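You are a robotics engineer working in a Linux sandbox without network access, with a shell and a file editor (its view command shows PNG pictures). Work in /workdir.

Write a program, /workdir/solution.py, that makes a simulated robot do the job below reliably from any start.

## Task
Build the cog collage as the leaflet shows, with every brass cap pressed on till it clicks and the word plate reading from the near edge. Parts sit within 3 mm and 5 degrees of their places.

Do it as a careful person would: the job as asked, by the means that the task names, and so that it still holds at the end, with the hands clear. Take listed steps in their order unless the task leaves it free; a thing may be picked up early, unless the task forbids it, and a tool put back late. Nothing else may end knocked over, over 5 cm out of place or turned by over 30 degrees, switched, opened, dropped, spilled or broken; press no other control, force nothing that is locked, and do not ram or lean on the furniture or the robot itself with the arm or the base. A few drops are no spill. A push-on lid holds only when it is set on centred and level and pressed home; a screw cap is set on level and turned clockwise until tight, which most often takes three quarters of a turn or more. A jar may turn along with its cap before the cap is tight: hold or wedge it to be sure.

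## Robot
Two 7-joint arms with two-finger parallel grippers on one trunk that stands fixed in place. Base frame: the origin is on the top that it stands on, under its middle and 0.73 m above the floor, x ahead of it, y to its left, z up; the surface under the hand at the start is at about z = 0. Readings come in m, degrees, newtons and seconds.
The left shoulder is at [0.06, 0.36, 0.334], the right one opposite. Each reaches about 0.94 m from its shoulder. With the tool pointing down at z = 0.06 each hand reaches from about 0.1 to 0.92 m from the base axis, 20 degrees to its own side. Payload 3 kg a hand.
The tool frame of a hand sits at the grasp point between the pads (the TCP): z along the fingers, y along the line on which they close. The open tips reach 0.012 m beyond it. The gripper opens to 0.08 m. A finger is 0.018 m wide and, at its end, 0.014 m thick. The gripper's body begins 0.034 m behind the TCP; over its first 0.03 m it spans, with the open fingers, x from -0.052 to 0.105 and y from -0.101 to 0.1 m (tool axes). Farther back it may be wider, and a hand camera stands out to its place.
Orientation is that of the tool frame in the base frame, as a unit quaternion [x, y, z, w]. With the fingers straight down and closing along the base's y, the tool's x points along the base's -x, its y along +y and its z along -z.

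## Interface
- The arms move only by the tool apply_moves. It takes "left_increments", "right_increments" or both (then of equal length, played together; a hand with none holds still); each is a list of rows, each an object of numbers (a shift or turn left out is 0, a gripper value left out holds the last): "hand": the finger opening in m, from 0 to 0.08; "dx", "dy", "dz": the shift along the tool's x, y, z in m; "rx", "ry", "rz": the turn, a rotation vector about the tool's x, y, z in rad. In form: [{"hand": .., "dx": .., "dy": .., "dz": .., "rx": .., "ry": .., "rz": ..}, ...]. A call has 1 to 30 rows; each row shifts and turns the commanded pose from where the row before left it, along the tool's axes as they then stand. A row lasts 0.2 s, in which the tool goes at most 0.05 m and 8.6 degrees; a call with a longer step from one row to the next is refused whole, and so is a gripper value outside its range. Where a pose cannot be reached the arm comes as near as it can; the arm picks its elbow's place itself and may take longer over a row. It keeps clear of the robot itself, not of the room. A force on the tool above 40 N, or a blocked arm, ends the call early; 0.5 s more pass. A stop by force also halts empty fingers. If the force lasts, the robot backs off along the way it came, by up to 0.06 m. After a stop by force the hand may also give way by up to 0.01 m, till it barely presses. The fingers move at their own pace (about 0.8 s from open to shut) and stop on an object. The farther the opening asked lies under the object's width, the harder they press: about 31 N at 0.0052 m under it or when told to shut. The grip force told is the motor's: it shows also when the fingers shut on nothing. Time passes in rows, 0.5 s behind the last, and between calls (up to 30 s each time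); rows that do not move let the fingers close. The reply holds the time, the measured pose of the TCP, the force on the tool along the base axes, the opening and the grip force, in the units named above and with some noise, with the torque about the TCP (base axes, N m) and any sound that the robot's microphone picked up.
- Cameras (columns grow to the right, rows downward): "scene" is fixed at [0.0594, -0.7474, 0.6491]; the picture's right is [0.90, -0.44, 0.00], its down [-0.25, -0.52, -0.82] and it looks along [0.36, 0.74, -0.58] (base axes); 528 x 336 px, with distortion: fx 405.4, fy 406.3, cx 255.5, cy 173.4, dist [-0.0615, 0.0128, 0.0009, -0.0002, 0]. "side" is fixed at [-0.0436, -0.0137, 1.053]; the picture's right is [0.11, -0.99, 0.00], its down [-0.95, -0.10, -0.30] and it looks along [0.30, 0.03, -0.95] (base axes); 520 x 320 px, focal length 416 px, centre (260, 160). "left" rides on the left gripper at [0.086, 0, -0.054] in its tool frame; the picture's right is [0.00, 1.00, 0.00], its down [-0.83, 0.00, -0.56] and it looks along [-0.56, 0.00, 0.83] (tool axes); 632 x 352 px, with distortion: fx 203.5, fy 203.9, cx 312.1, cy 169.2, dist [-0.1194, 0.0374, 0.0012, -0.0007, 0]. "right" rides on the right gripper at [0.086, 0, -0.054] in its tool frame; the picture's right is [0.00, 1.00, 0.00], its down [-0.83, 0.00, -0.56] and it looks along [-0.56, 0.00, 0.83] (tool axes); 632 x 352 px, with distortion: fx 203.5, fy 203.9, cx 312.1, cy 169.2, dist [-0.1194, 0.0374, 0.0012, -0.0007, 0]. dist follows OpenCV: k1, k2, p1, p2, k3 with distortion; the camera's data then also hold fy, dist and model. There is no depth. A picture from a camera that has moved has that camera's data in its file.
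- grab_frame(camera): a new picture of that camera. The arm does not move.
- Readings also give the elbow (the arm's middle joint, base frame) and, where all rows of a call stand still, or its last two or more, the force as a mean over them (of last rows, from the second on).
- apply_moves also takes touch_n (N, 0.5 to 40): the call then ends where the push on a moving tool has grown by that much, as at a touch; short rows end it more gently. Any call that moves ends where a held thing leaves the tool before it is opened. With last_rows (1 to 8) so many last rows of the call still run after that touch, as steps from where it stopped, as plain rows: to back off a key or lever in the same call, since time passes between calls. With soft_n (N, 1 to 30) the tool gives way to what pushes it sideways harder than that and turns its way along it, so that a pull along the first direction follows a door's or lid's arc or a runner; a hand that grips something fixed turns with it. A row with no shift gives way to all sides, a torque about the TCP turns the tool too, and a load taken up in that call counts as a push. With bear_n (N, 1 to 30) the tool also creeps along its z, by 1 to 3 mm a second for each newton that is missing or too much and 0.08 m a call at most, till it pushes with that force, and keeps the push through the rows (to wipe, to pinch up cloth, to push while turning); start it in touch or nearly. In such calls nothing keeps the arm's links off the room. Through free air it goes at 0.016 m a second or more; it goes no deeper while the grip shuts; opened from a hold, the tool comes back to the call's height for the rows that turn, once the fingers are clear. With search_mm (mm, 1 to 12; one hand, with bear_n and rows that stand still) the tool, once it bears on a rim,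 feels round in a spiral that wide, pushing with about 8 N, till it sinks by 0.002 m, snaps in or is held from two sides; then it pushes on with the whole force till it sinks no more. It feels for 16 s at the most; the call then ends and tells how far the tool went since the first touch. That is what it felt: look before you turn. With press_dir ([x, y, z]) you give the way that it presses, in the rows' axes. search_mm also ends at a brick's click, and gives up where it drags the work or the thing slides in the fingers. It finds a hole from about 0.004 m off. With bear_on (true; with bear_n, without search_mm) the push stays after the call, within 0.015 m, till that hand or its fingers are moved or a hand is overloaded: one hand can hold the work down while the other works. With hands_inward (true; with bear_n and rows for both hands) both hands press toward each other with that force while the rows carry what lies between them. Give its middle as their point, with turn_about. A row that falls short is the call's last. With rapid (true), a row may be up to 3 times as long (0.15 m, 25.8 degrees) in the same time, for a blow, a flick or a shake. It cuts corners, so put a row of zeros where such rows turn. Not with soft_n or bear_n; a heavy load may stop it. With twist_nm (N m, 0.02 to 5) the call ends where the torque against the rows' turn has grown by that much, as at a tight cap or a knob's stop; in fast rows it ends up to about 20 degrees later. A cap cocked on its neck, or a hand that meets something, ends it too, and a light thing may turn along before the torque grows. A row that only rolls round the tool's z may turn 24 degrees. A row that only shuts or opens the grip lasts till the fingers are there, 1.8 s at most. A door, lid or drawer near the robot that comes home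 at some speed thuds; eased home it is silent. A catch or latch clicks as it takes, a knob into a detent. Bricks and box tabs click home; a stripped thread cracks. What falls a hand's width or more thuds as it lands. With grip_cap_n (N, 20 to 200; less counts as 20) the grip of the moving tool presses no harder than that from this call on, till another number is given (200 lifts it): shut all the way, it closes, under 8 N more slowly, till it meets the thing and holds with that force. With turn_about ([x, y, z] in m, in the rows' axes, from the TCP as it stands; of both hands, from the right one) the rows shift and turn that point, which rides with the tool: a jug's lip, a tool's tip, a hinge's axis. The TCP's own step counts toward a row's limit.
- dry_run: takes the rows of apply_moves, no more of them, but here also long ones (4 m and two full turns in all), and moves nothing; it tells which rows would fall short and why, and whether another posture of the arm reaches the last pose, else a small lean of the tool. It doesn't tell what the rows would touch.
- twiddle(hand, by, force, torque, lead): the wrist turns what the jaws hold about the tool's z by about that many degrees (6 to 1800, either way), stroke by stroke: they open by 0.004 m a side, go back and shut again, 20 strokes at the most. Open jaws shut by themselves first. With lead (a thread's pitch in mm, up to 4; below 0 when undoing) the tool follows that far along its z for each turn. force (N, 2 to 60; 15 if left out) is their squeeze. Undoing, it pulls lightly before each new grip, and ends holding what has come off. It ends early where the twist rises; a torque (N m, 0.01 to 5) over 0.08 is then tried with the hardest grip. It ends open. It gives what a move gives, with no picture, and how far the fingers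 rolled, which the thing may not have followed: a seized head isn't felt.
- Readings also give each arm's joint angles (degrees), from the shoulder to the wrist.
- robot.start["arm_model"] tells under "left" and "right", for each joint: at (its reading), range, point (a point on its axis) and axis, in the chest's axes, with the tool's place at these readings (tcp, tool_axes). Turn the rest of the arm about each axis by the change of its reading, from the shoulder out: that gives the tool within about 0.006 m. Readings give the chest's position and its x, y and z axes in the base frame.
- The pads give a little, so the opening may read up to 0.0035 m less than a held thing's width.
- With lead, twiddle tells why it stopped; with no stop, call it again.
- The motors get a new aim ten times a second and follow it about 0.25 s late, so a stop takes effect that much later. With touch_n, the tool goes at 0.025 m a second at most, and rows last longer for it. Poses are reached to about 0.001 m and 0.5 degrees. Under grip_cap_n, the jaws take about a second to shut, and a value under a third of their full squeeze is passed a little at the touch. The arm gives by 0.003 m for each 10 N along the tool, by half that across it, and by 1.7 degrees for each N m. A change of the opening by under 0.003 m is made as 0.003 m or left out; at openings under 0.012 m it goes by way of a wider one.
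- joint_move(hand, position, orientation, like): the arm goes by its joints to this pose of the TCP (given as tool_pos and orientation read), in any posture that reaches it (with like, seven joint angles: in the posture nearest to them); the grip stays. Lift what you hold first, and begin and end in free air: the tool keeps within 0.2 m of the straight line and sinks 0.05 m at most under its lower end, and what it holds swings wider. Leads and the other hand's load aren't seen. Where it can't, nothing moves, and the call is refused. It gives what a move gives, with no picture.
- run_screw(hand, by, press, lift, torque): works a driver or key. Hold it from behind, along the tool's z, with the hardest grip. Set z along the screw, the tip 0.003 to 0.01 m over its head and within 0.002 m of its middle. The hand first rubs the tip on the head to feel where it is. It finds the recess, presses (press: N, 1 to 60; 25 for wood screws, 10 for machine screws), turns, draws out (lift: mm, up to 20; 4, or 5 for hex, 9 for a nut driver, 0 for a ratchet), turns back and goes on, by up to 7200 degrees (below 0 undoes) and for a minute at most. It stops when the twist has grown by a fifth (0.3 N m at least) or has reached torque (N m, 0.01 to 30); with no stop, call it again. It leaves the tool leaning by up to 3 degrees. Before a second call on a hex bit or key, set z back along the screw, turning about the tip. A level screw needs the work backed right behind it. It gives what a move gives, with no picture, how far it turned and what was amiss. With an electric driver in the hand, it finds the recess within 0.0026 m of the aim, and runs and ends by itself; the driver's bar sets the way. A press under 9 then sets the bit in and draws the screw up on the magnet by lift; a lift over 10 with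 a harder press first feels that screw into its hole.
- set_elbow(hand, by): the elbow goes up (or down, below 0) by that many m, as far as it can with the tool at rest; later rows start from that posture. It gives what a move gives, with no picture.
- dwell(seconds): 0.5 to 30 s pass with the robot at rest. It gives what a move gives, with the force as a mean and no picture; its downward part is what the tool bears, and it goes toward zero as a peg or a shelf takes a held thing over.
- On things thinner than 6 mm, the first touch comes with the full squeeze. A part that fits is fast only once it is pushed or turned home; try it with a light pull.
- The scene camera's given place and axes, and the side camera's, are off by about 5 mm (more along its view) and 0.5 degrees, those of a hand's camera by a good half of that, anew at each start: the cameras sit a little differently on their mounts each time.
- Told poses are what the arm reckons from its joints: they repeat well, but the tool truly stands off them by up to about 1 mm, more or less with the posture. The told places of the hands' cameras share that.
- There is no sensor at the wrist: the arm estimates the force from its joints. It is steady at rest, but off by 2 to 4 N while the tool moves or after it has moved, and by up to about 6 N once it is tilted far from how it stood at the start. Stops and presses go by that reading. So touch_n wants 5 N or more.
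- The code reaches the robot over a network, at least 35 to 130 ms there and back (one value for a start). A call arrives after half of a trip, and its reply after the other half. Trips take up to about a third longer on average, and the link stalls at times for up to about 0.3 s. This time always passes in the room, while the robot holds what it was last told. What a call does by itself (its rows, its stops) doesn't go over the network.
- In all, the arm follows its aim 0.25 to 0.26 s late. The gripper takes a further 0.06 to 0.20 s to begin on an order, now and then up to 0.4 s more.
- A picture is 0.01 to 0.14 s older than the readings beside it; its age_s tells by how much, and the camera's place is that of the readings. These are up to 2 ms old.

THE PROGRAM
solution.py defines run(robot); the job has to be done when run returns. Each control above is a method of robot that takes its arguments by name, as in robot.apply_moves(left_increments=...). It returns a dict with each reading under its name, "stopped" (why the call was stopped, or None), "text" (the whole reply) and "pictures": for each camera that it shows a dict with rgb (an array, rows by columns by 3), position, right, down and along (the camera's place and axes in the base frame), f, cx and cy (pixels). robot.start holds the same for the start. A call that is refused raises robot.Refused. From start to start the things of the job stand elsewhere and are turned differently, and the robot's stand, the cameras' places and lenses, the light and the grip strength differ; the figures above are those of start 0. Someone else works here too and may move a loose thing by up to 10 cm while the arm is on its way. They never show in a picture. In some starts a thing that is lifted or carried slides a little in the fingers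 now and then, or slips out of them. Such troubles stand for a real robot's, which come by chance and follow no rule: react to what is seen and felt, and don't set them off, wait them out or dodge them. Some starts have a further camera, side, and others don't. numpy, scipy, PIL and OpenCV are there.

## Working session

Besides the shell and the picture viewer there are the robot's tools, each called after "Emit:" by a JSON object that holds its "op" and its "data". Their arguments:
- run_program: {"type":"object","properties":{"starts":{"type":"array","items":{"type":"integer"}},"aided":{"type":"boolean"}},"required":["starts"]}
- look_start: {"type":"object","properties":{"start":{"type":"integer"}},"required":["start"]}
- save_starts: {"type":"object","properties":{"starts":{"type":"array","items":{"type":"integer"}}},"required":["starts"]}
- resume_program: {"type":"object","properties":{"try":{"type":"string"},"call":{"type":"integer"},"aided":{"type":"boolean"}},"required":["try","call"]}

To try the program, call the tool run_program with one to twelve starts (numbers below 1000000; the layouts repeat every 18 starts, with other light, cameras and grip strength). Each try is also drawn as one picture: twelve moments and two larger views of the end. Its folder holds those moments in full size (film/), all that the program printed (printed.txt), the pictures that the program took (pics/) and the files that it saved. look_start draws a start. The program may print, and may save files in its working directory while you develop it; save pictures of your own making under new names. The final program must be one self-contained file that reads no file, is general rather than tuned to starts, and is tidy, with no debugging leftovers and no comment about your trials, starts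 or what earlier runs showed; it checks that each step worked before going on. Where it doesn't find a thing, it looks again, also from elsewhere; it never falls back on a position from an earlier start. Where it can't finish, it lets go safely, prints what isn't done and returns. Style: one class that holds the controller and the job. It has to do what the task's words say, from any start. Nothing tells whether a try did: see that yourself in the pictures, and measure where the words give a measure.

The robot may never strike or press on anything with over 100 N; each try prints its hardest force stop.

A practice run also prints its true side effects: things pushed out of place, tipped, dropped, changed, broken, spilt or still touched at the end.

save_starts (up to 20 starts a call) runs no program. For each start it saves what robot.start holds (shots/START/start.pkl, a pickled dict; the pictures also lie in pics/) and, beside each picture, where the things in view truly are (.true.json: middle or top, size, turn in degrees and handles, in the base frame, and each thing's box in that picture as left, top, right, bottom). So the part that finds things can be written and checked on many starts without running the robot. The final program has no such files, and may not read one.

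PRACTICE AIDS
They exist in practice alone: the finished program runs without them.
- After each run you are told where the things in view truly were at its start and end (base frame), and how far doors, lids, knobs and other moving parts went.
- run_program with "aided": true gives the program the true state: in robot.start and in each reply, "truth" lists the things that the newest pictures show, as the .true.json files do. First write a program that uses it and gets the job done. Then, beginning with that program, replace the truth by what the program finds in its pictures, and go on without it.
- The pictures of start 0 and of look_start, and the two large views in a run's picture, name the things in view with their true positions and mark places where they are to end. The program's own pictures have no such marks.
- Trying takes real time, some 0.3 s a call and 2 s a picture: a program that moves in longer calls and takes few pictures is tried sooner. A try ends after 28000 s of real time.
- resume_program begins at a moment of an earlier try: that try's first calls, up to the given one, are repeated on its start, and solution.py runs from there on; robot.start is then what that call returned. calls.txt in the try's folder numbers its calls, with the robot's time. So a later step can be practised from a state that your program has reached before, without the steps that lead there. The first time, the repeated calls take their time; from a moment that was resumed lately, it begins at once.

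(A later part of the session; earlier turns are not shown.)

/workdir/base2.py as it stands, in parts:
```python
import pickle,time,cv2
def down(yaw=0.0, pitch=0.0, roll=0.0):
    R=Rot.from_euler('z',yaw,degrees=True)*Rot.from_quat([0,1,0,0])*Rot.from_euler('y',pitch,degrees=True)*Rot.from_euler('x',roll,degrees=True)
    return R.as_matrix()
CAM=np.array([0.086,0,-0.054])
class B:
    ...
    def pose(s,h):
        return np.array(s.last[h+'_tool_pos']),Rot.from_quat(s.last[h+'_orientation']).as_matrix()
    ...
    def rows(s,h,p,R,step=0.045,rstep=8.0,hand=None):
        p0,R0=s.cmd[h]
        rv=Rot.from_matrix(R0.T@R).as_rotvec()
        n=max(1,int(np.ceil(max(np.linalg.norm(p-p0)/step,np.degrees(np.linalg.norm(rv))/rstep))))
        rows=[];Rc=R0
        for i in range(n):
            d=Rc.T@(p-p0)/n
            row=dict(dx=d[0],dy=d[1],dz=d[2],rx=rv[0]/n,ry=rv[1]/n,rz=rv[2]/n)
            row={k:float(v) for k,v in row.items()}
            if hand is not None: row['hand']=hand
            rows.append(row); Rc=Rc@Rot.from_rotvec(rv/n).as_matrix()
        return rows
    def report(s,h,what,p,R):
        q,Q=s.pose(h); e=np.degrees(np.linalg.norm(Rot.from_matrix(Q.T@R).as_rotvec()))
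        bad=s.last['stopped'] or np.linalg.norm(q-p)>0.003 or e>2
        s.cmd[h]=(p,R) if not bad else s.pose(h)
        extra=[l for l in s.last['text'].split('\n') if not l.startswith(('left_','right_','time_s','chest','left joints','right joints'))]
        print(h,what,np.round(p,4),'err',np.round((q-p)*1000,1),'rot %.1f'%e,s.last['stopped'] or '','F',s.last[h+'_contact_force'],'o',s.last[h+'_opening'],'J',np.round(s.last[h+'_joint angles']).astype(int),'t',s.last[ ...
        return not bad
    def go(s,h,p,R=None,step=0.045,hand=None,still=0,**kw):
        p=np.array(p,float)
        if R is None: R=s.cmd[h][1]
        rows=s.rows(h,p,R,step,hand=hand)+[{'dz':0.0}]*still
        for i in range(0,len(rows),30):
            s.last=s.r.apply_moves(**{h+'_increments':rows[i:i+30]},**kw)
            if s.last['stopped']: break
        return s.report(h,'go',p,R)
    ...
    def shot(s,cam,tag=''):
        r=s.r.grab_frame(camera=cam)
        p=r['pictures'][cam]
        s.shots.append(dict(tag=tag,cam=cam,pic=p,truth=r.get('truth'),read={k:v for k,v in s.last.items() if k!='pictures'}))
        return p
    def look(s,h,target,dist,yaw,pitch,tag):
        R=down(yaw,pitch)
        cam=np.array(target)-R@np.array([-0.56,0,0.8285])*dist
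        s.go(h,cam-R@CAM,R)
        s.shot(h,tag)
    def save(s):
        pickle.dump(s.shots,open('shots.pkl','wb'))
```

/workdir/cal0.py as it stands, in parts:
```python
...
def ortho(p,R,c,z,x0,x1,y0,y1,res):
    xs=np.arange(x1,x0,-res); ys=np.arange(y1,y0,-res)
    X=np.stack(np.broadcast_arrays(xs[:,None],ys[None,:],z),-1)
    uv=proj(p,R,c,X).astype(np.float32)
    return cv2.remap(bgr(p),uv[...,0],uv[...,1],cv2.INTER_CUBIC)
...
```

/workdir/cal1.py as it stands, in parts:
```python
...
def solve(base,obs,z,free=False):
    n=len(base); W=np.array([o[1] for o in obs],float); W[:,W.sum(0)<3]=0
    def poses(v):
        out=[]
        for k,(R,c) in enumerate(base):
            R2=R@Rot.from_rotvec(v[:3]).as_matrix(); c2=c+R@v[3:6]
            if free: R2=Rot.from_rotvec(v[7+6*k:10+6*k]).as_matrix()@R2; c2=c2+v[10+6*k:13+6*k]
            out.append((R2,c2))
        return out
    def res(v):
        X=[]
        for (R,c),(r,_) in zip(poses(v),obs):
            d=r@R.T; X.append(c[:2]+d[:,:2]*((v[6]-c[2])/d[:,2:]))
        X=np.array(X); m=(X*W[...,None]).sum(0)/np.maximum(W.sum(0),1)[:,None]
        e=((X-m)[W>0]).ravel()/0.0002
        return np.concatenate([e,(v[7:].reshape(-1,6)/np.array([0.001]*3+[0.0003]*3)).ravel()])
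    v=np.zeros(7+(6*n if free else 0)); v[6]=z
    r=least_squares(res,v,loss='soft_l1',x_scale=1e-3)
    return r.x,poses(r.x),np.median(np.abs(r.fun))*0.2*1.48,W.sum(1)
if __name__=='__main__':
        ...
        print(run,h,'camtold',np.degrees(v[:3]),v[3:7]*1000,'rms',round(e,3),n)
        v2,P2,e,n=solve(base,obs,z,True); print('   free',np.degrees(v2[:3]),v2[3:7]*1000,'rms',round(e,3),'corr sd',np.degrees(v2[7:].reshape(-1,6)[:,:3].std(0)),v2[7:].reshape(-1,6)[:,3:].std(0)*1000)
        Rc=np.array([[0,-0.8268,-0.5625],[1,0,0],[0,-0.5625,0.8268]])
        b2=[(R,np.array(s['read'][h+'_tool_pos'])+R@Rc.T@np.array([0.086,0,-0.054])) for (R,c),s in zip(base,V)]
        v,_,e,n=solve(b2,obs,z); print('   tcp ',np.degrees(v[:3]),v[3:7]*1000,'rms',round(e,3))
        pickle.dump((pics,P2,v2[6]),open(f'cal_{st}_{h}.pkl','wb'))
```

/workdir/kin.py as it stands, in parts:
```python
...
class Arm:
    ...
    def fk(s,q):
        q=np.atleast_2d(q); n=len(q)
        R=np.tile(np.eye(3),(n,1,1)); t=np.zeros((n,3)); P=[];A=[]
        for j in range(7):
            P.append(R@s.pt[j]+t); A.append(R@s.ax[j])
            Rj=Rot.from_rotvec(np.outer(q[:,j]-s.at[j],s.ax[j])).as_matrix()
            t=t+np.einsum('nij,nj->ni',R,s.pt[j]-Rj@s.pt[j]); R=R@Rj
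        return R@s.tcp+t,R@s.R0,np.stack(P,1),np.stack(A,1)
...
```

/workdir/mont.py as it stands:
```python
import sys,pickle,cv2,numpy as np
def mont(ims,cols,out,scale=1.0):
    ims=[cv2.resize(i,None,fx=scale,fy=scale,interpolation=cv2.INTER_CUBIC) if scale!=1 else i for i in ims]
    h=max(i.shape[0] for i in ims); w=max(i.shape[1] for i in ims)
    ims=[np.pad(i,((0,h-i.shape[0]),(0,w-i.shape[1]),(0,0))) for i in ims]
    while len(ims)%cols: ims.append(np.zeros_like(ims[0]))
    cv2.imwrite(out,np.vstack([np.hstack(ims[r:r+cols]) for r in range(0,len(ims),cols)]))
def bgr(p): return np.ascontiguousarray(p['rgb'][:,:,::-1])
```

```bash
cd /workdir; python3 - <<'E'
import re
s=open('cal1.py').read()
s=s.replace("e=((X-m)[W>0]).ravel()/0.0002","H=np.array([c[2]-v[6] for R,c in poses(v)]).mean()\n        e=((X-m)[W>0]).ravel()/(0.0003*H/0.17)")
s=s.replace("*0.2*1.48","*0.3*1.48")
i=s.index("        v2,P2,e,n=solve")
s=s[:i]+'''        Rc=np.array([[0,-0.8268,-0.5625],[1,0,0],[0,-0.5625,0.8268]])
        b2=[(R,np.array(s['read'][h+'_tool_pos'])+R@Rc.T@np.array([0.086,0,-0.054])) for (R,c),s in zip(base,V)]
        arm=Arm(pickle.load(open(f'shots/{st}/start.pkl','rb')),h)
        b3=[]
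        for s in V:
            x,Q,_,_=arm.fk(np.radians(s['read'][h+'_joint angles'])); b3.append((Q[0]@Rc,x[0]+Q[0]@np.array([0.086,0,-0.054])))
        for name,bb in (('cam',base),('tcp',b2),('fk',b3)):
            v,_,e0,n=solve(bb,obs,z)
            v2,P2,e,n=solve(bb,obs,z,True); print('  ',name,np.degrees(v2[:3]),v2[3:7]*1000,'rms',round(e0,3),round(e,3),'corr sd',np.degrees(v2[7:].reshape(-1,6)[:,:3].std(0)),v2[7:].reshape(-1,6)[:,3:].std(0)*1000)
            if name=='tcp': pickle.dump((pics,P2,v2[6]),open(f'cal_{st}_{h}.pkl','wb'))
        print('   cam-tcp',np.array([a[1]-b[1] for a,b in zip(base,b2)]).mean(0)*1000,np.array([a[1]-b[1] for a,b in zip(base,b2)]).std(0)*1000,'fk-tcp',np.array([a[1]-b[1] for a,b in zip(b3,b2)]).mean(0)*1000)
'''
open('cal1.py','w').write(s)
E
python3 cal1.py 2>&1 | grep -v -i "warn\|stddev"
```

```text
005_start8 right camtold [-0.28  0.45  0.23] [ 1.77  1.1  -2.21 23.43] rms 0.159 [322. 260. 256. 237. 200. 273. 209. 246.]
   cam [-0.2   0.36  0.33] [ 2.14  1.64 -3.57 23.98] rms 0.159 0.105 corr sd [0.02 0.04 0.03] [0.13 0.21 0.11]
   tcp [-0.2   0.36  0.32] [ 2.14  1.48 -3.04 23.2 ] rms 0.171 0.105 corr sd [0.02 0.04 0.03] [0.12 0.16 0.19]
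   fk [-0.16  0.43  0.19] [ 1.82  1.79 -3.6  23.93] rms 0.43 0.106 corr sd [0.05 0.04 0.09] [0.41 0.27 0.25]
   cam-tcp [0.42 0.46 0.83] [0.14 0.24 0.13] fk-tcp [0.02 0.1  0.22]
005_start8 left camtold [-0.08  0.01 -0.25] [ 0.75 -1.97 -3.91 21.98] rms 0.183 [296. 244. 234. 211. 189. 250. 195. 228.]
   cam [-0.04 -0.04 -0.12] [ 0.92 -1.45 -3.64 22.65] rms 0.183 0.117 corr sd [0.05 0.05 0.03] [0.11 0.12 0.25]
   tcp [-0.04 -0.05 -0.1 ] [ 0.88 -1.48 -3.46 23.52] rms 0.18 0.118 corr sd [0.05 0.05 0.03] [0.11 0.12 0.15]
   fk [-0.05 -0.04 -0.08] [ 1.2  -1.27 -3.94 24.32] rms 0.337 0.118 corr sd [0.07 0.06 0.08] [0.09 0.18 0.41]
   cam-tcp [-0.99 -0.25 -0.66] [0.14 0.22 0.15] fk-tcp [-0.03 -0.16  0.31]
005_start7 right camtold [-0.35  0.27 -0.66] [-0.87  1.02 -1.82 23.95] rms 0.256 [303. 254. 240. 232. 230. 269. 229. 260.]
   cam [-0.21 -0.05 -0.11] [ 0.15  1.67 -2.27 24.36] rms 0.256 0.109 corr sd [0.04 0.03 0.07] [0.15 0.14 0.1 ]
   tcp [-0.21 -0.02 -0.16] [-0.01  1.24 -1.44 23.08] rms 0.197 0.109 corr sd [0.03 0.04 0.07] [0.08 0.1  0.11]
   fk [-0.17 -0.13  0.02] [ 0.54  1.68 -1.31 23.99] rms 0.276 0.11 corr sd [0.05 0.03 0.06] [0.2  0.1  0.13]
   cam-tcp [0.43 0.05 0.73] [0.3  0.18 0.18] fk-tcp [-0.01  0.21  0.2 ]
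005_start7 left camtold [-0.15  0.16 -0.45] [-0.08 -1.73 -1.1  21.95] rms 0.166 [340. 287. 289. 278. 277. 314. 273. 289.]
   cam [-0.11 -0.06 -0.14] [ 0.78 -1.34 -1.14 22.33] rms 0.166 0.086 corr sd [0.05 0.02 0.06] [0.09 0.11 0.11]
   tcp [-0.1  -0.06 -0.14] [ 0.73 -1.49 -1.53 23.16] rms 0.15 0.087 corr sd [0.05 0.03 0.06] [0.09 0.08 0.12]
   fk [-0.09 -0.06 -0.09] [ 0.74 -1.39 -2.22 23.73] rms 0.258 0.088 corr sd [0.05 0.03 0.09] [0.19 0.32 0.16]
   cam-tcp [-1.13  0.45 -0.62] [0.23 0.2  0.12] fk-tcp [ 0.1  -0.24 -0.01]
```

```bash
cd /workdir; cat > cal2.py <<'E'
from cal0 import *
np.set_printoptions(suppress=True,linewidth=200,precision=2)
ims=[]
for st,h in [(8,'right'),(8,'left'),(7,'right'),(7,'left')]:
    pics,P,z=pickle.load(open(f'cal_{st}_{h}.pkl','rb'))
    cx=0.27 if st==8 else 0.31
    x0,x1,y0,y1=cx-0.13,cx+0.13,-0.16,0.17; RES=0.0005
    O=np.array([ortho(p,R,c,z,x0,x1,y0,y1,RES) for p,(R,c) in zip(pics,P)]).astype(np.float32)
    L=np.log(O+10); valid=O.sum(-1)>0
    M=np.median(L,0)
    for it in range(2):
        for k in range(len(L)):
            d=L[k]-M; w=(np.abs(d-np.median(d[100:-100,100:-100],(0,1))).max(-1)<0.25).astype(np.float32)[...,None]*np.ones(3,np.float32)
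            L[k]-=cv2.GaussianBlur(d*w,(0,0),15)/(cv2.GaussianBlur(w,(0,0),15)+1e-3)
        M=np.nanmedian(np.where(valid[...,None],L,np.nan),0); M=np.nan_to_num(M)
    D=np.clip((M-L)[...,0]-0.0,0,0.5)*valid
    def sl(hh):
        out=[]
        for d,(R,c) in zip(D,P):
            s=(c[2]-z)/(c[2]-z-hh); u=(y1-c[1])/RES; v=(x1-c[0])/RES
            out.append(cv2.warpAffine(d,np.array([[s,0,u*(1-s)],[0,s,v*(1-s)]]),d.shape[::-1],flags=cv2.WARP_INVERSE_MAP|cv2.INTER_LINEAR))
        return np.median(out,0)
    V=np.array([sl(hh) for hh in np.arange(0.0,0.05,0.001)])
    A=cv2.GaussianBlur(V[5:16].mean(0),(0,0),2)
    ims.append(np.clip(np.exp(M)-10,0,255).astype(np.uint8)); ims.append(cv2.cvtColor(np.clip(V[5:16].mean(0)*500,0,255).astype(np.uint8),cv2.COLOR_GRAY2BGR))
    out=[]
    for i in range(8):
        v,u=np.unravel_index(A.argmax(),A.shape); pk=A.max()
        W=V[5:16].mean(0)[v-10:v+11,u-10:u+11]; W=np.clip(W-0.4*W.max(),0,None); g=np.arange(-10,11)
        uu=u+(W.sum(0)*g).sum()/W.sum(); vv=v+(W.sum(1)*g).sum()/W.sum()
        prof=V[:,v-2:v+3,u-2:u+3].mean((1,2)); top=np.nonzero(prof>0.5*prof[5:16].mean())[0].max()
        dia=2*np.sqrt((V[5:16].mean(0)[v-10:v+11,u-10:u+11]>0.5*V[5:16,v,u].mean()).sum()/np.pi)*RES
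        out.append([(x1-vv*RES)*1000,(y1-uu*RES)*1000,top,dia*1000,pk]); cv2.circle(A,(int(u),int(v)),25,0,-1)
    out=np.array(out); print(st,h,z); print(out[np.argsort(out[:,1])].T)
mont([ims[0],ims[1],ims[6],ims[7]],2,'v/a.png',1.2)
E
python3 cal2.py 2>&1 | grep -v -i "warn\|nanmedian"
```

```text
8 right 0.023201193192330938
[[307.95 243.97 290.   203.49 303.97 257.57 203.17 281.89]
 [-43.99 -43.95   2.01  23.82  54.56  58.81  97.09 112.76]
 [ 32.    19.    20.    11.    32.    41.    11.    21.  ]
 [  7.65   7.36   7.18   4.89   7.98   8.46   5.41   8.54]
 [  0.49   0.49   0.49   0.23   0.49   0.49   0.23   0.49]]
8 left 0.023518524341946352
[[308.08 243.61 290.09 203.27 304.16 258.05 202.62 282.19]
 [-45.09 -44.59   1.79  25.51  54.35  58.52  98.52 113.08]
 [ 33.    22.    22.    11.    32.    42.    11.    22.  ]
 [  8.04   7.98   7.59   4.69   7.4    7.44   4.62   7.88]
 [  0.5    0.49   0.49   0.22   0.48   0.49   0.22   0.49]]
7 right 0.023084248344777594
[[358.34 294.21 340.   252.85 354.01 307.82 252.28 332.12]
 [-94.29 -94.04 -47.58 -24.8    4.6    8.8   48.28  63.01]
 [ 32.    22.    21.    11.    32.    42.    11.    22.  ]
 [  8.57   7.8    7.23   4.98   7.84   7.51   5.2    8.16]
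 [  0.49   0.49   0.49   0.22   0.49   0.5    0.25   0.5 ]]
7 left 0.02315722883495938
[[358.49 293.86 340.35 252.34 354.39 307.96 252.62 332.22]
 [-95.29 -94.73 -48.57 -23.94   3.94   8.09  49.17  62.23]
 [ 32.    22.    22.    11.    32.    42.    11.    23.  ]
 [  8.74   8.67   8.08   5.01   7.78   8.06   4.75   7.84]
 [  0.49   0.5    0.49   0.26   0.49   0.5    0.24   0.49]]
```

View /workdir/v/a.png

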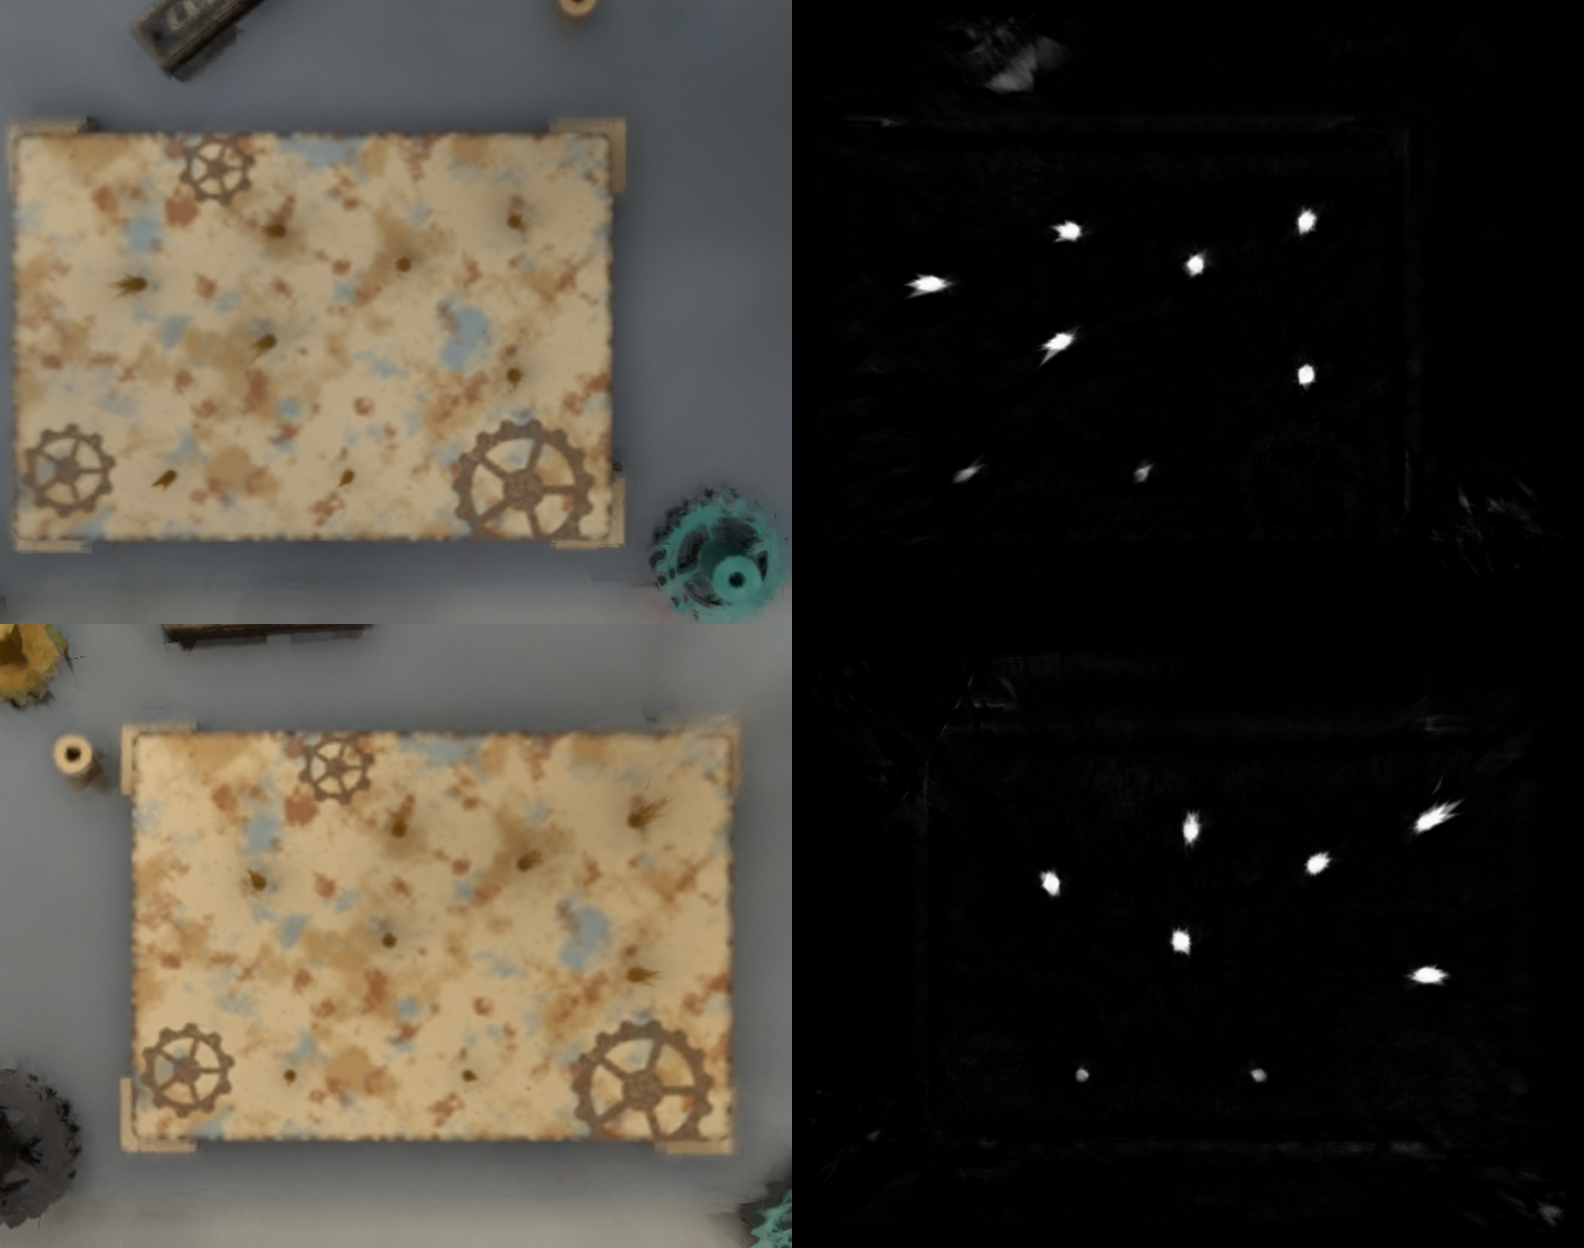

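```bash
cd /workdir; python3 - <<'E'
s=open('base2.py').read()
s=s.replace("import pickle,time,cv2","import pickle,time,cv2\nLOG=open('log.txt','w')\ndef print(*a):\n    LOG.write(' '.join(str(x) for x in a)+'\\n'); LOG.flush()")
s=s.replace("p0,R0=s.cmd[h]","p0,R0=s.pose(h)")
s=s.replace("'J',np.round(s.last[h+'_joint angles']).astype(int),","")
s=s.replace("print(h,what,np.round(p,4)","print(h[0],what,np.round(p*1000,1)")
s+='''    def grip(s,h,w,**kw):
        s.last=s.r.apply_moves(**{h+'_increments':[{'hand':w}]},**kw); s.report(h,'grip',*s.pose(h)); print('   ff',s.last[h+'_finger_force'])
    def fine(s,h,p,R,n=2):
        for i in range(n): s.go(h,p,R)
    def tr(s,name,p):
        T=[t for t in s.last['truth'] if t['name']==name]
        if T:
            t=min(T,key=lambda t:np.linalg.norm(np.array(t['centre'][:2])-p[:2])); print('   TRUE',t['name'],t['centre'],t['tilt'])
'''
open('base2.py','w').write(s)
E
cat > exp5.py <<'E'
PARK={'left':([0.40,0.62,0.32],35),'right':([0.40,-0.62,0.32],-35)}
def run(robot):
    b=B(robot); h='right'
    for k in PARK:
        p=b.pose(k)[0]; b.go(k,[p[0],p[1],0.36],down())
    b.go('left',PARK['left'][0],down(35))
    b.go(h,[0.42,-0.25,0.2],down())
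    R=down(20)
    def pick(p,z,tag):
        b.go(h,[*p,0.1],R,hand=0.04); b.fine(h,[*p,z+0.02],R,1); b.go(h,[*p,z],R,touch_n=8); b.grip(h,0.0); b.shot(h,tag+' gripped')
        b.go(h,[*p,0.1],R); b.shot(h,tag+' lifted')
    def place(p,z,ztop,tag,off=(0,0)):
        p=np.array(p)+off
        b.go(h,[*p,0.1],R); b.fine(h,[*p,ztop+0.005],R,3); b.shot(h,tag+' above')
        b.go(h,[*p,z-0.003],R,touch_n=6,step=0.005)
    def release(tag):
        b.grip(h,0.03); p=b.pose(h)[0]; b.go(h,[p[0],p[1],0.1],R); b.shot(h,tag+' done')
    pick((0.41,-0.225),0.011+0.0175,'brown')
    place((0.332,0.063),0.023+0.0175,0.023+0.022+0.0175,'brown'); release('brown')
    pick((0.489,-0.077),0.011+0.0135,'short')
    for off in (0.003,0.002,0.0012):
        place((0.354,0.0046),0.023+0.0135,0.023+0.032+0.0135,'short',(off,0))
    b.last=robot.apply_moves(right_increments=[{'dz':0.0}],bear_n=8,search_mm=4); b.report(h,'search',*b.pose(h))
    release('short')
    pick((0.416,-0.288),0.011+0.0155,'cap')
    place((0.332,0.063),0.023+0.014+0.0155,0.023+0.022+0.0155,'cap')
    b.last=robot.apply_moves(right_increments=[{'dz':0.0}]*5,bear_n=12); b.report(h,'bear12',*b.pose(h))
    b.last=robot.apply_moves(right_increments=[{'dz':0.0}]*5,bear_n=20); b.report(h,'bear20',*b.pose(h))
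    b.last=robot.apply_moves(right_increments=[{'dz':0.0}]*5,bear_n=28); b.report(h,'bear28',*b.pose(h))
    b.shot(h,'cap pressed')
    release('cap')
    pick((0.493,-0.324),0.011+0.02,'tall')
    place((0.308,0.0088),0.023+0.02,0.023+0.042+0.02,'tall',(0,0.003))
    b.last=robot.apply_moves(right_increments=[{'dz':0.0}],bear_n=8,search_mm=4); b.report(h,'search',*b.pose(h))
    release('tall')
    b.save()
E
cat kin.py base2.py exp5.py > solution.py
```

```text
(no output)
```

Emit:
{"op": "run_program", "data": {"starts": [7], "aided": true}}

```text
start 7: the program ran to its end; ended at 95 s after 86 calls; force stops 0; side effects: none; picture: runs/006_start7/film.png
truly, at the start (base frame, m): brown cog middle [0.41, -0.225, 0.018], turned -90.0 degrees; black cog middle [0.217, 0.178, 0.018], turned 169.0 degrees; blue cog middle [0.412, 0.265, 0.018], turned 106.0 degrees; teal cog middle [0.187, -0.189, 0.016], turned 28.0 degrees; short cog spacer middle [0.489, -0.077, 0.016], turned -146.0 degrees; gold cog middle [0.439, 0.173, 0.018], turned -98.0 degrees; short cog spacer middle [0.387, 0.141, 0.016], turned 123.0 degrees; red cog middle [0.325, -0.35, 0.018], turned 141.0 degrees; tall cog spacer middle [0.493, -0.324, 0.021], turned 130.0 degrees; black word plate middle [0.455, 0.06, 0.016], turned -86.0 degrees; brass post cap middle [0.197, 0.36, 0.018], turned -137.0 degrees; brass post cap middle [0.187, 0.289, 0.007], turned 90.0 degrees; brass post cap middle [0.354, 0.356, 0.018], turned -26.0 degrees; brass post cap middle [0.416, -0.288, 0.018], turned 77.0 degrees; brass post cap middle [0.41, -0.37, 0.018], turned -90.0 degrees; brass post cap middle [0.482, -0.27, 0.018], turned -143.0 degrees
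truly, at the end (base frame, m): brown cog middle [0.331, 0.063, 0.03], turned -70.0 degrees; black cog middle [0.217, 0.178, 0.018], turned 169.0 degrees; blue cog middle [0.412, 0.265, 0.018], turned 106.0 degrees; teal cog middle [0.187, -0.189, 0.016], turned 28.0 degrees; short cog spacer middle [0.353, 0.004, 0.028], turned -158.0 degrees; gold cog middle [0.439, 0.173, 0.018], turned -98.0 degrees; short cog spacer middle [0.387, 0.141, 0.016], turned 123.0 degrees; red cog middle [0.325, -0.35, 0.018], turned 141.0 degrees; tall cog spacer middle [0.307, 0.009, 0.033], turned 128.0 degrees; black word plate middle [0.455, 0.06, 0.016], turned -86.0 degrees; brass post cap middle [0.197, 0.36, 0.018], turned -137.0 degrees; brass post cap middle [0.187, 0.289, 0.007], turned 90.0 degrees; brass post cap middle [0.354, 0.356, 0.018], turned -26.0 degrees; brass post cap middle [0.332, 0.063, 0.045], turned 77.0 degrees; brass post cap middle [0.41, -0.37, 0.018], turned -90.0 degrees; brass post cap middle [0.482, -0.27, 0.018], turned -143.0 degrees
```

```bash
cd /workdir; cut -c1-330 runs/006_start7/log.txt | tail -n +5
```

```text
r go [ 410. -225.  100.] err [ 0.2 -0.1 -0.7] rot 0.3  F [-1.9, 0.2, 0.4] o 0.04 t 7.4 
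r go [ 410.  -225.    48.5] err [-0.1  0.   0. ] rot 0.3  F [1.2, 1.1, 0.4] o 0.04 t 8.6 
r go [ 410.  -225.    28.5] err [-0.6 -0.1  0.2] rot 0.3  F [0.4, 0.0, 1.8] o 0.04 t 10.1 
r grip [ 410.4 -225.1   28.5] err [0. 0. 0.] rot 0.0  F [-0.3, 0.9, 1.8] o 0.0184 t 11.3 
   ff 29.7
r go [ 410. -225.  100.] err [-0.7 -0.1  0.2] rot 0.5  F [1.3, 1.1, -0.9] o 0.0184 t 12.5 
r go [332.  63. 100.] err [-0.8  0.6 -1.3] rot 0.1  F [-0.3, -0.1, 0.2] o 0.0184 t 14.8 
r go [332.   63.   67.5] err [ 0.5 -0.7  0.1] rot 0.1  F [-0.5, 0.7, -0.2] o 0.0184 t 15.6 
r go [332.   63.   67.5] err [ 0.5  0.5 -0.2] rot 0.2  F [0.1, 0.3, -0.5] o 0.0184 t 16.4 
r go [332.   63.   67.5] err [-0.1 -0.6  0. ] rot 0.3  F [0.1, 0.3, -2.2] o 0.0184 t 17.3 
r go [332.   63.   37.5] err [-0.9  0.2  3.2] rot 0.3 stopped in row 7 (right hand): the force on the tool changed by as much as was asked; the commanded pose now lies on the row's line, as far along as the tool got F [-1.6, 0.8, 0.7] o 0.0184 t 19.6 ["stopped in row 7 (right hand): the force on the tool changed by as much as wa
r grip [331.   63.2  40.6] err [0. 0. 0.] rot 0.0  F [-1.5, 1.1, 0.2] o 0.0304 t 20.7 
   ff 0.0
r go [331.   63.2 100. ] err [ 0.3 -0.3  0.2] rot 0.3  F [0.1, 1.0, -2.4] o 0.0304 t 21.7 
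r go [489. -77. 100.] err [ 0.7  0.3 -0.3] rot 0.3  F [-1.7, 0.2, -0.6] o 0.0405 t 23.6 
r go [489.  -77.   44.5] err [0.1 0.7 0.3] rot 0.2  F [-0.3, -0.5, 0.3] o 0.0405 t 24.6 
r go [489.  -77.   24.5] err [-0.5  0.2 -0.1] rot 0.2  F [-1.6, 0.8, 1.6] o 0.0405 t 26.0 
r grip [488.3 -76.9  24.2] err [0. 0. 0.] rot 0.0  F [-0.9, 0.8, 1.7] o 0.0151 t 27.2 
   ff 30.0
r go [489. -77. 100.] err [-0.2 -0.9  0.7] rot 0.3  F [-0.8, -0.1, -1.7] o 0.0151 t 28.4 
r go [357.    4.6 100. ] err [ 0.2  1.2 -0.7] rot 0.1  F [0.8, 0.1, -0.8] o 0.0151 t 29.9 
r go [357.    4.6  73.5] err [ 0.9 -0.8 -0.4] rot 0.1  F [-1.7, 0.2, -0.3] o 0.0151 t 30.8 
r go [357.    4.6  73.5] err [-0.2  0.3 -0.1] rot 0.0  F [-0.8, -0.2, -0.2] o 0.0151 t 31.6 
r go [357.    4.6  73.5] err [-0.2  0.2 -0.2] rot 0.0  F [-1.1, -0.1, -0.2] o 0.0151 t 32.4 
r go [357.    4.6  33.5] err [-0.5 -0.1 33.8] rot 0.0 stopped in row 3 (right hand): the force on the tool changed by as much as was asked; the commanded pose now lies on the row's line, as far along as the tool got F [-1.0, -0.3, 0.5] o 0.0151 t 33.8 ["stopped in row 3 (right hand): the force on the tool changed by as much as w
r go [356.    4.6 100. ] err [ 0.  -0.6  0.3] rot 0.1  F [-0.3, -1.2, -1.6] o 0.0151 t 34.6 
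r go [356.    4.6  73.5] err [ 0.3  0.7 -0.3] rot 0.0  F [-0.9, -1.4, -0.4] o 0.0151 t 35.4 
r go [356.    4.6  73.5] err [ 0.1 -0.3  0.6] rot 0.0  F [-0.8, 0.3, -0.2] o 0.0151 t 36.2 
r go [356.    4.6  73.5] err [-0.2 -0.1 -0.7] rot 0.0  F [-0.4, 0.3, 0.3] o 0.0151 t 37.1 
r go [356.    4.6  33.5] err [-0.3  0.  33. ] rot 0.0 stopped in row 3 (right hand): the force on the tool changed by as much as was asked; the commanded pose now lies on the row's line, as far along as the tool got F [0.2, 0.5, 0.0] o 0.0151 t 38.5 ["stopped in row 3 (right hand): the force on the tool changed by as much as was
r go [355.2   4.6 100. ] err [-0.2 -0.1  0.1] rot 0.0  F [0.4, 1.2, -1.9] o 0.0151 t 39.3 
r go [355.2   4.6  73.5] err [0.3 0.3 0.9] rot 0.6  F [-1.3, -0.6, 1.3] o 0.0151 t 40.1 
r go [355.2   4.6  73.5] err [-0.1 -0.3 -0.5] rot 0.1  F [-0.2, -1.4, 0.4] o 0.0151 t 40.9 
r go [355.2   4.6  73.5] err [-0.2 -0.3 -0.4] rot 0.1  F [-0.2, -1.3, 0.4] o 0.0151 t 41.7 
r go [355.2   4.6  33.5] err [-0.5  0.  25.2] rot 0.5 stopped in row 5 (right hand): the force on the tool changed by as much as was asked; the commanded pose now lies on the row's line, as far along as the tool got F [0.0, -0.1, -0.7] o 0.0147 t 43.5 ["stopped in row 5 (right hand): the force on the tool changed by as much as w
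r search [354.4   4.8  35.7] err [0. 0. 0.] rot 0.0 stopped in row 1 (right hand): it sank and bears again, or is held from two sides; the commanded pose is now the measured one F [0.6, 0.3, 0.5] o 0.0147 t 49.2 ['the right tool went since the first touch: [-0.0003, -0.0002, -0.0213]', 'stopped in row 1 (right hand): it sank and
r grip [356.6   0.9  35.5] err [0. 0. 0.] rot 0.0  F [2.9, -8.4, 2.4] o 0.0279 t 50.2 
   ff 0.1
r go [356.6   0.9 100. ] err [-3.1  3.1 -0.2] rot 0.6  F [0.0, 0.2, 0.5] o 0.0297 t 51.2 
r go [ 416. -288.  100.] err [0.5 0.2 0.9] rot 0.1  F [-1.0, 2.2, 0.5] o 0.0398 t 53.4 
r go [ 416.  -288.    46.5] err [-0.4 -0.1 -0.6] rot 0.2  F [0.1, 0.8, 0.8] o 0.0398 t 54.4 
r go [ 416.  -288.    26.5] err [ 0.  -0.2  0.5] rot 0.2  F [-0.8, -0.3, 0.7] o 0.0398 t 55.8 
r grip [ 415.9 -288.3   27. ] err [0. 0. 0.] rot 0.0  F [-0.9, -0.4, 0.7] o 0.0143 t 57.0 
   ff 30.4
r go [ 416. -288.  100.] err [-0.3  0.8 -0.7] rot 0.2  F [0.4, -0.4, -1.4] o 0.0143 t 58.1 
r go [332.  63. 100.] err [-1.3 -0.4  1. ] rot 0.1  F [-1.4, 0.2, 0.8] o 0.0143 t 60.7 
r go [332.   63.   65.5] err [0.3 0.6 0.3] rot 0.2  F [-0.4, -0.1, 0.1] o 0.0143 t 61.5 
r go [332.   63.   65.5] err [ 0.5 -0.4 -0.5] rot 0.2  F [-1.2, -0.3, 0.2] o 0.0143 t 62.5 
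r go [332.   63.   65.5] err [-0.5 -0.4 -0.4] rot 0.2  F [-0.1, -0.7, -0.9] o 0.0143 t 63.3 
r go [332.   63.   49.5] err [-0.6  0.1  9.2] rot 0.4 stopped in row 4 (right hand): the force on the tool changed by as much as was asked; the commanded pose now lies on the row's line, as far along as the tool got F [-0.3, 1.3, -0.8] o 0.0143 t 64.8 ["stopped in row 4 (right hand): the force on the tool changed by as much as w
r bear12 [331.3  63.   53.2] err [0. 0. 0.] rot 0.0  F [-2.8, -2.1, 12.1] o 0.0143 t 66.4 ['heard: snap']
r bear20 [331.8  63.2  52. ] err [0. 0. 0.] rot 0.0  F [-5.1, -4.9, 19.9] o 0.0139 t 68.0 
r bear28 [331.9  63.3  51.9] err [0. 0. 0.] rot 0.0  F [-6.9, -7.6, 27.9] o 0.0139 t 69.6 
r grip [331.6  62.9  51.8] err [0. 0. 0.] rot 0.0  F [-1.2, 0.3, -0.6] o 0.03 t 71.6 
   ff 0.1
r go [331.6  62.9 100. ] err [-0.3  0.1 -9.9] rot 0.4  F [-0.6, 0.7, -0.9] o 0.03 t 72.6 
r go [ 493. -324.  100.] err [-0.8 -1.3 -1.8] rot 0.5  F [-1.7, 1.1, 0.2] o 0.04 t 75.4 
r go [ 493. -324.   51.] err [0.2 0.7 0.5] rot 0.5  F [-0.9, -0.2, 0.0] o 0.04 t 76.4 
r go [ 493. -324.   31.] err [-0.1 -0.1  0. ] rot 0.4  F [-0.7, 0.3, 1.2] o 0.04 t 77.9 
r grip [ 492.9 -324.1   31. ] err [0. 0. 0.] rot 0.0  F [-0.7, 0.2, 1.1] o 0.0149 t 79.1 
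   ff 30.6
r go [ 493. -324.  100.] err [ 0.1 -0.4  0.7] rot 0.2  F [0.2, 0.0, -1.0] o 0.0149 t 80.2 
r go [308.   11.8 100. ] err [-0.8  0.3 -0.3] rot 0.4  F [-1.4, -0.9, -0.7] o 0.0149 t 82.8 
r go [308.   11.8  90. ] err [-0.5 -1.   0.2] rot 0.3  F [-0.7, 1.4, 0.7] o 0.0149 t 83.6 
r go [308.   11.8  90. ] err [ 0.4 -0.  -0. ] rot 0.2  F [-1.5, 1.3, 0.4] o 0.0149 t 84.4 
r go [308.   11.8  90. ] err [ 0.4 -0.  -0. ] rot 0.6  F [-1.4, 1.2, 0.6] o 0.0149 t 85.2 
r go [308.   11.8  40. ] err [ 1.1 -0.  44. ] rot 0.5 stopped in row 3 (right hand): the force on the tool changed by as much as was asked; the commanded pose now lies on the row's line, as far along as the tool got F [-0.5, -0.8, 3.0] o 0.0149 t 86.6 ["stopped in row 3 (right hand): the force on the tool changed by as much as w
r search [306.9   9.1  42.9] err [0. 0. 0.] rot 0.0 stopped in row 1 (right hand): it sank and bears again, or is held from two sides; the commanded pose is now the measured one F [-0.6, 0.3, 2.0] o 0.0149 t 93.2 ['the right tool went since the first touch: [-0.002, -0.0029, -0.0413]', 'stopped in row 1 (right hand): it sank and
r grip [306.9   9.   42.8] err [0. 0. 0.] rot 0.0  F [-0.7, 0.8, 0.9] o 0.0298 t 94.2 
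   ff 0.0
r go [306.9   9.  100. ] err [-0.1 -0.1 -0.6] rot 0.2  F [-0.4, 0.1, 0.4] o 0.0298 t 95.2 
```

```bash
cd /workdir; python3 - <<'E'
from cal0 import *
S=pickle.load(open('runs/006_start7/shots.pkl','rb'))
ims=[]
for s in S:
    if s['tag'] in ('brown gripped','brown lifted','brown above','brown done','short gripped','short lifted','short done','cap gripped','cap lifted','cap above','cap pressed','cap done','tall lifted','tall above','tall done'):
        im=bgr(s['pic'])[::-1,::-1][20:200,230:410].copy(); cv2.putText(im,s['tag'],(2,175),0,0.4,(255,255,255),1); ims.append(im)
mont(ims,5,'v/a.png',2.1)
E
```

```text
(no output)
```

View /workdir/v/a.png

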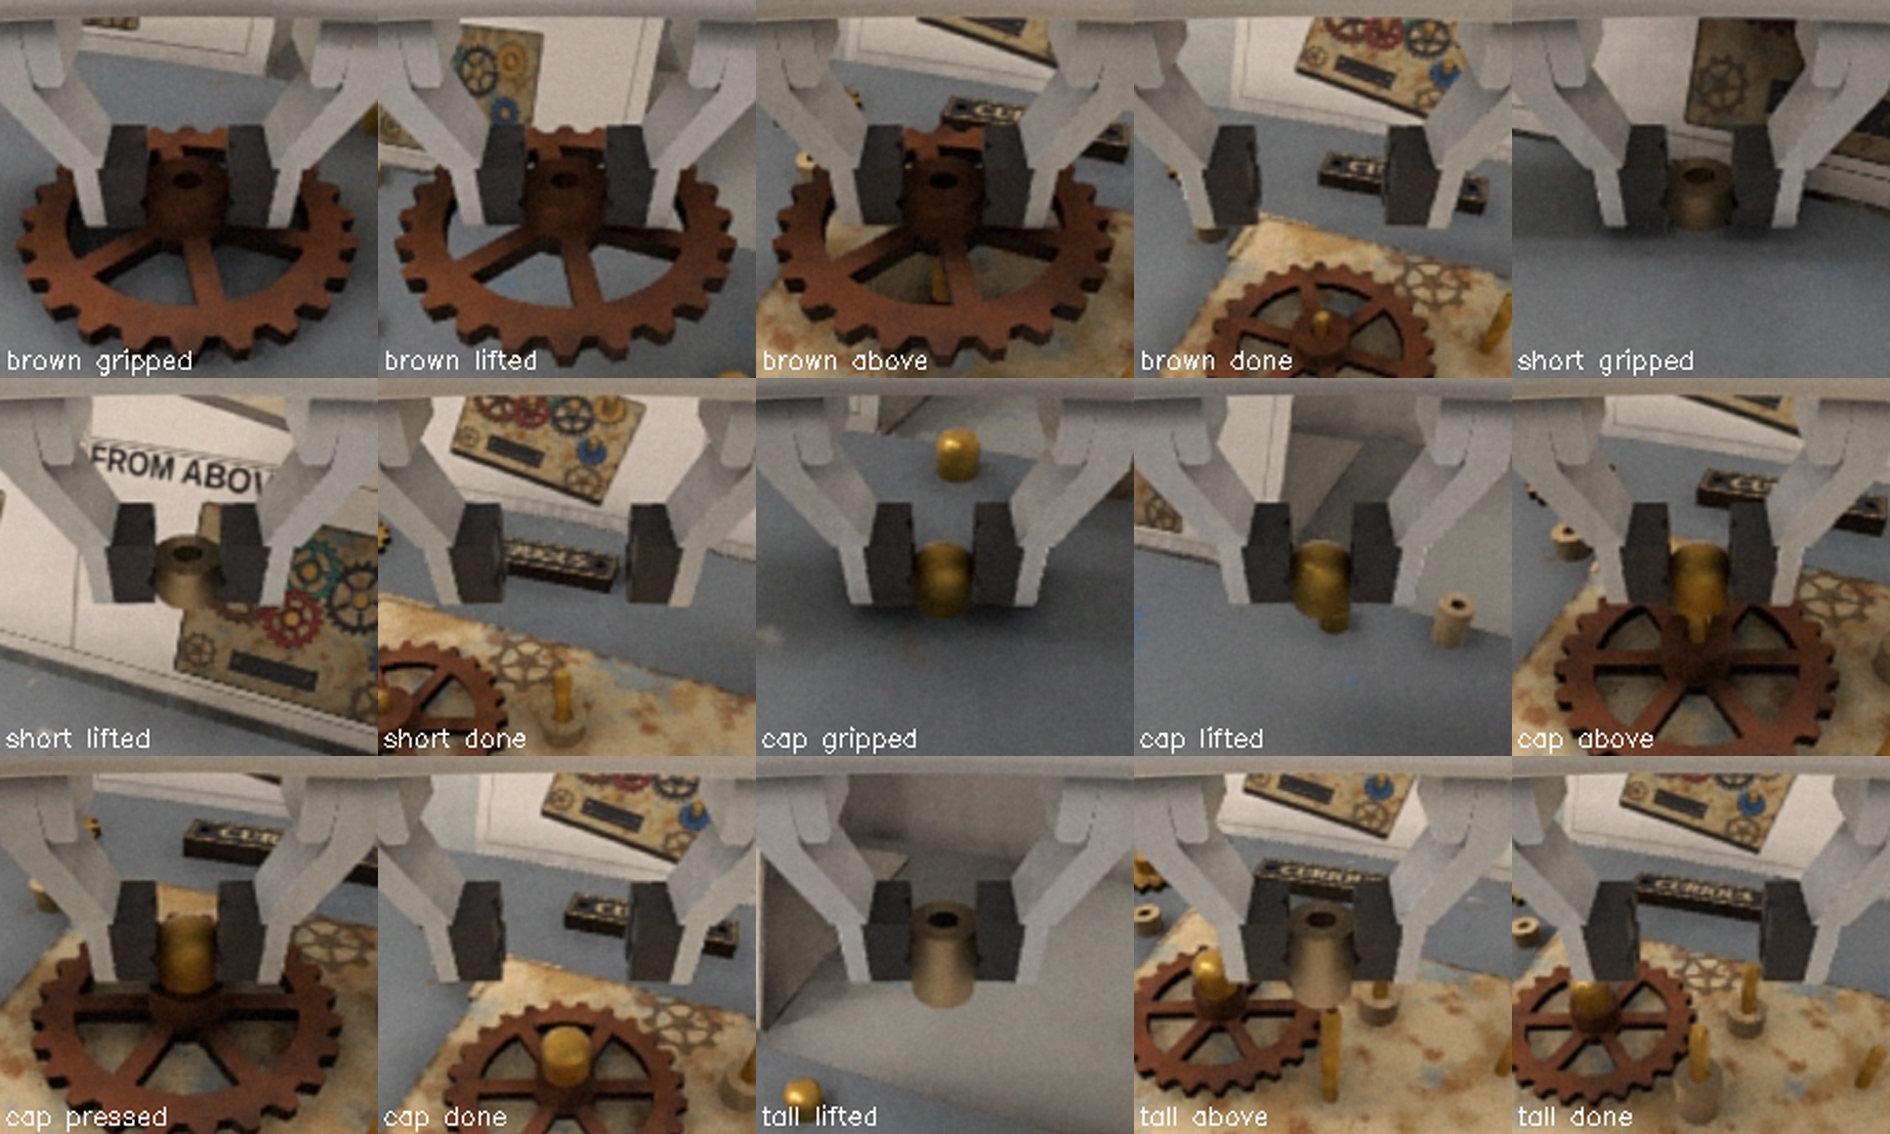

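```bash
cd /workdir; cat > exp6.py <<'E'
PARK={'left':([0.40,0.62,0.32],35),'right':([0.40,-0.62,0.32],-35)}
def run(robot):
    b=B(robot)
    for h in PARK:
        p=b.pose(h)[0]; b.go(h,[min(p[0],0.5),p[1],0.34],down())
    b.go('left',PARK['left'][0],down(35))
    br=[t for t in robot.start['truth'] if t['name']=='brown cog']
    for h,sg in (('right',1),('left',-1)):
        for c,yaw in [((0.32,-0.45*sg,0.28),0),((0.36,-0.22*sg,0.28),0),((0.36,0,0.3),90*sg)]:
            b.look(h,[c[0],c[1],0],c[2],yaw,34,'survey')
        T=[0.31,0,0.023]
        for yaw,pitch,d in [(170,0,0.2),(110,10,0.16),(50,0,0.2),(0,30,0.17),(-60,0,0.2)]:
            b.look(h,T,d,yaw*sg,pitch,'board')
        if h=='right':
            b.go(h,[0.41,-0.1,0.11],down(0,-15)); b.shot(h,'leaf')
        b.go(h,[0.40,-0.3*sg,0.25],down(0)); b.go(h,PARK[h][0],down(PARK[h][1]))
    b.save()
E
cat kin.py base2.py exp6.py > solution.py
```

```text
(no output)
```

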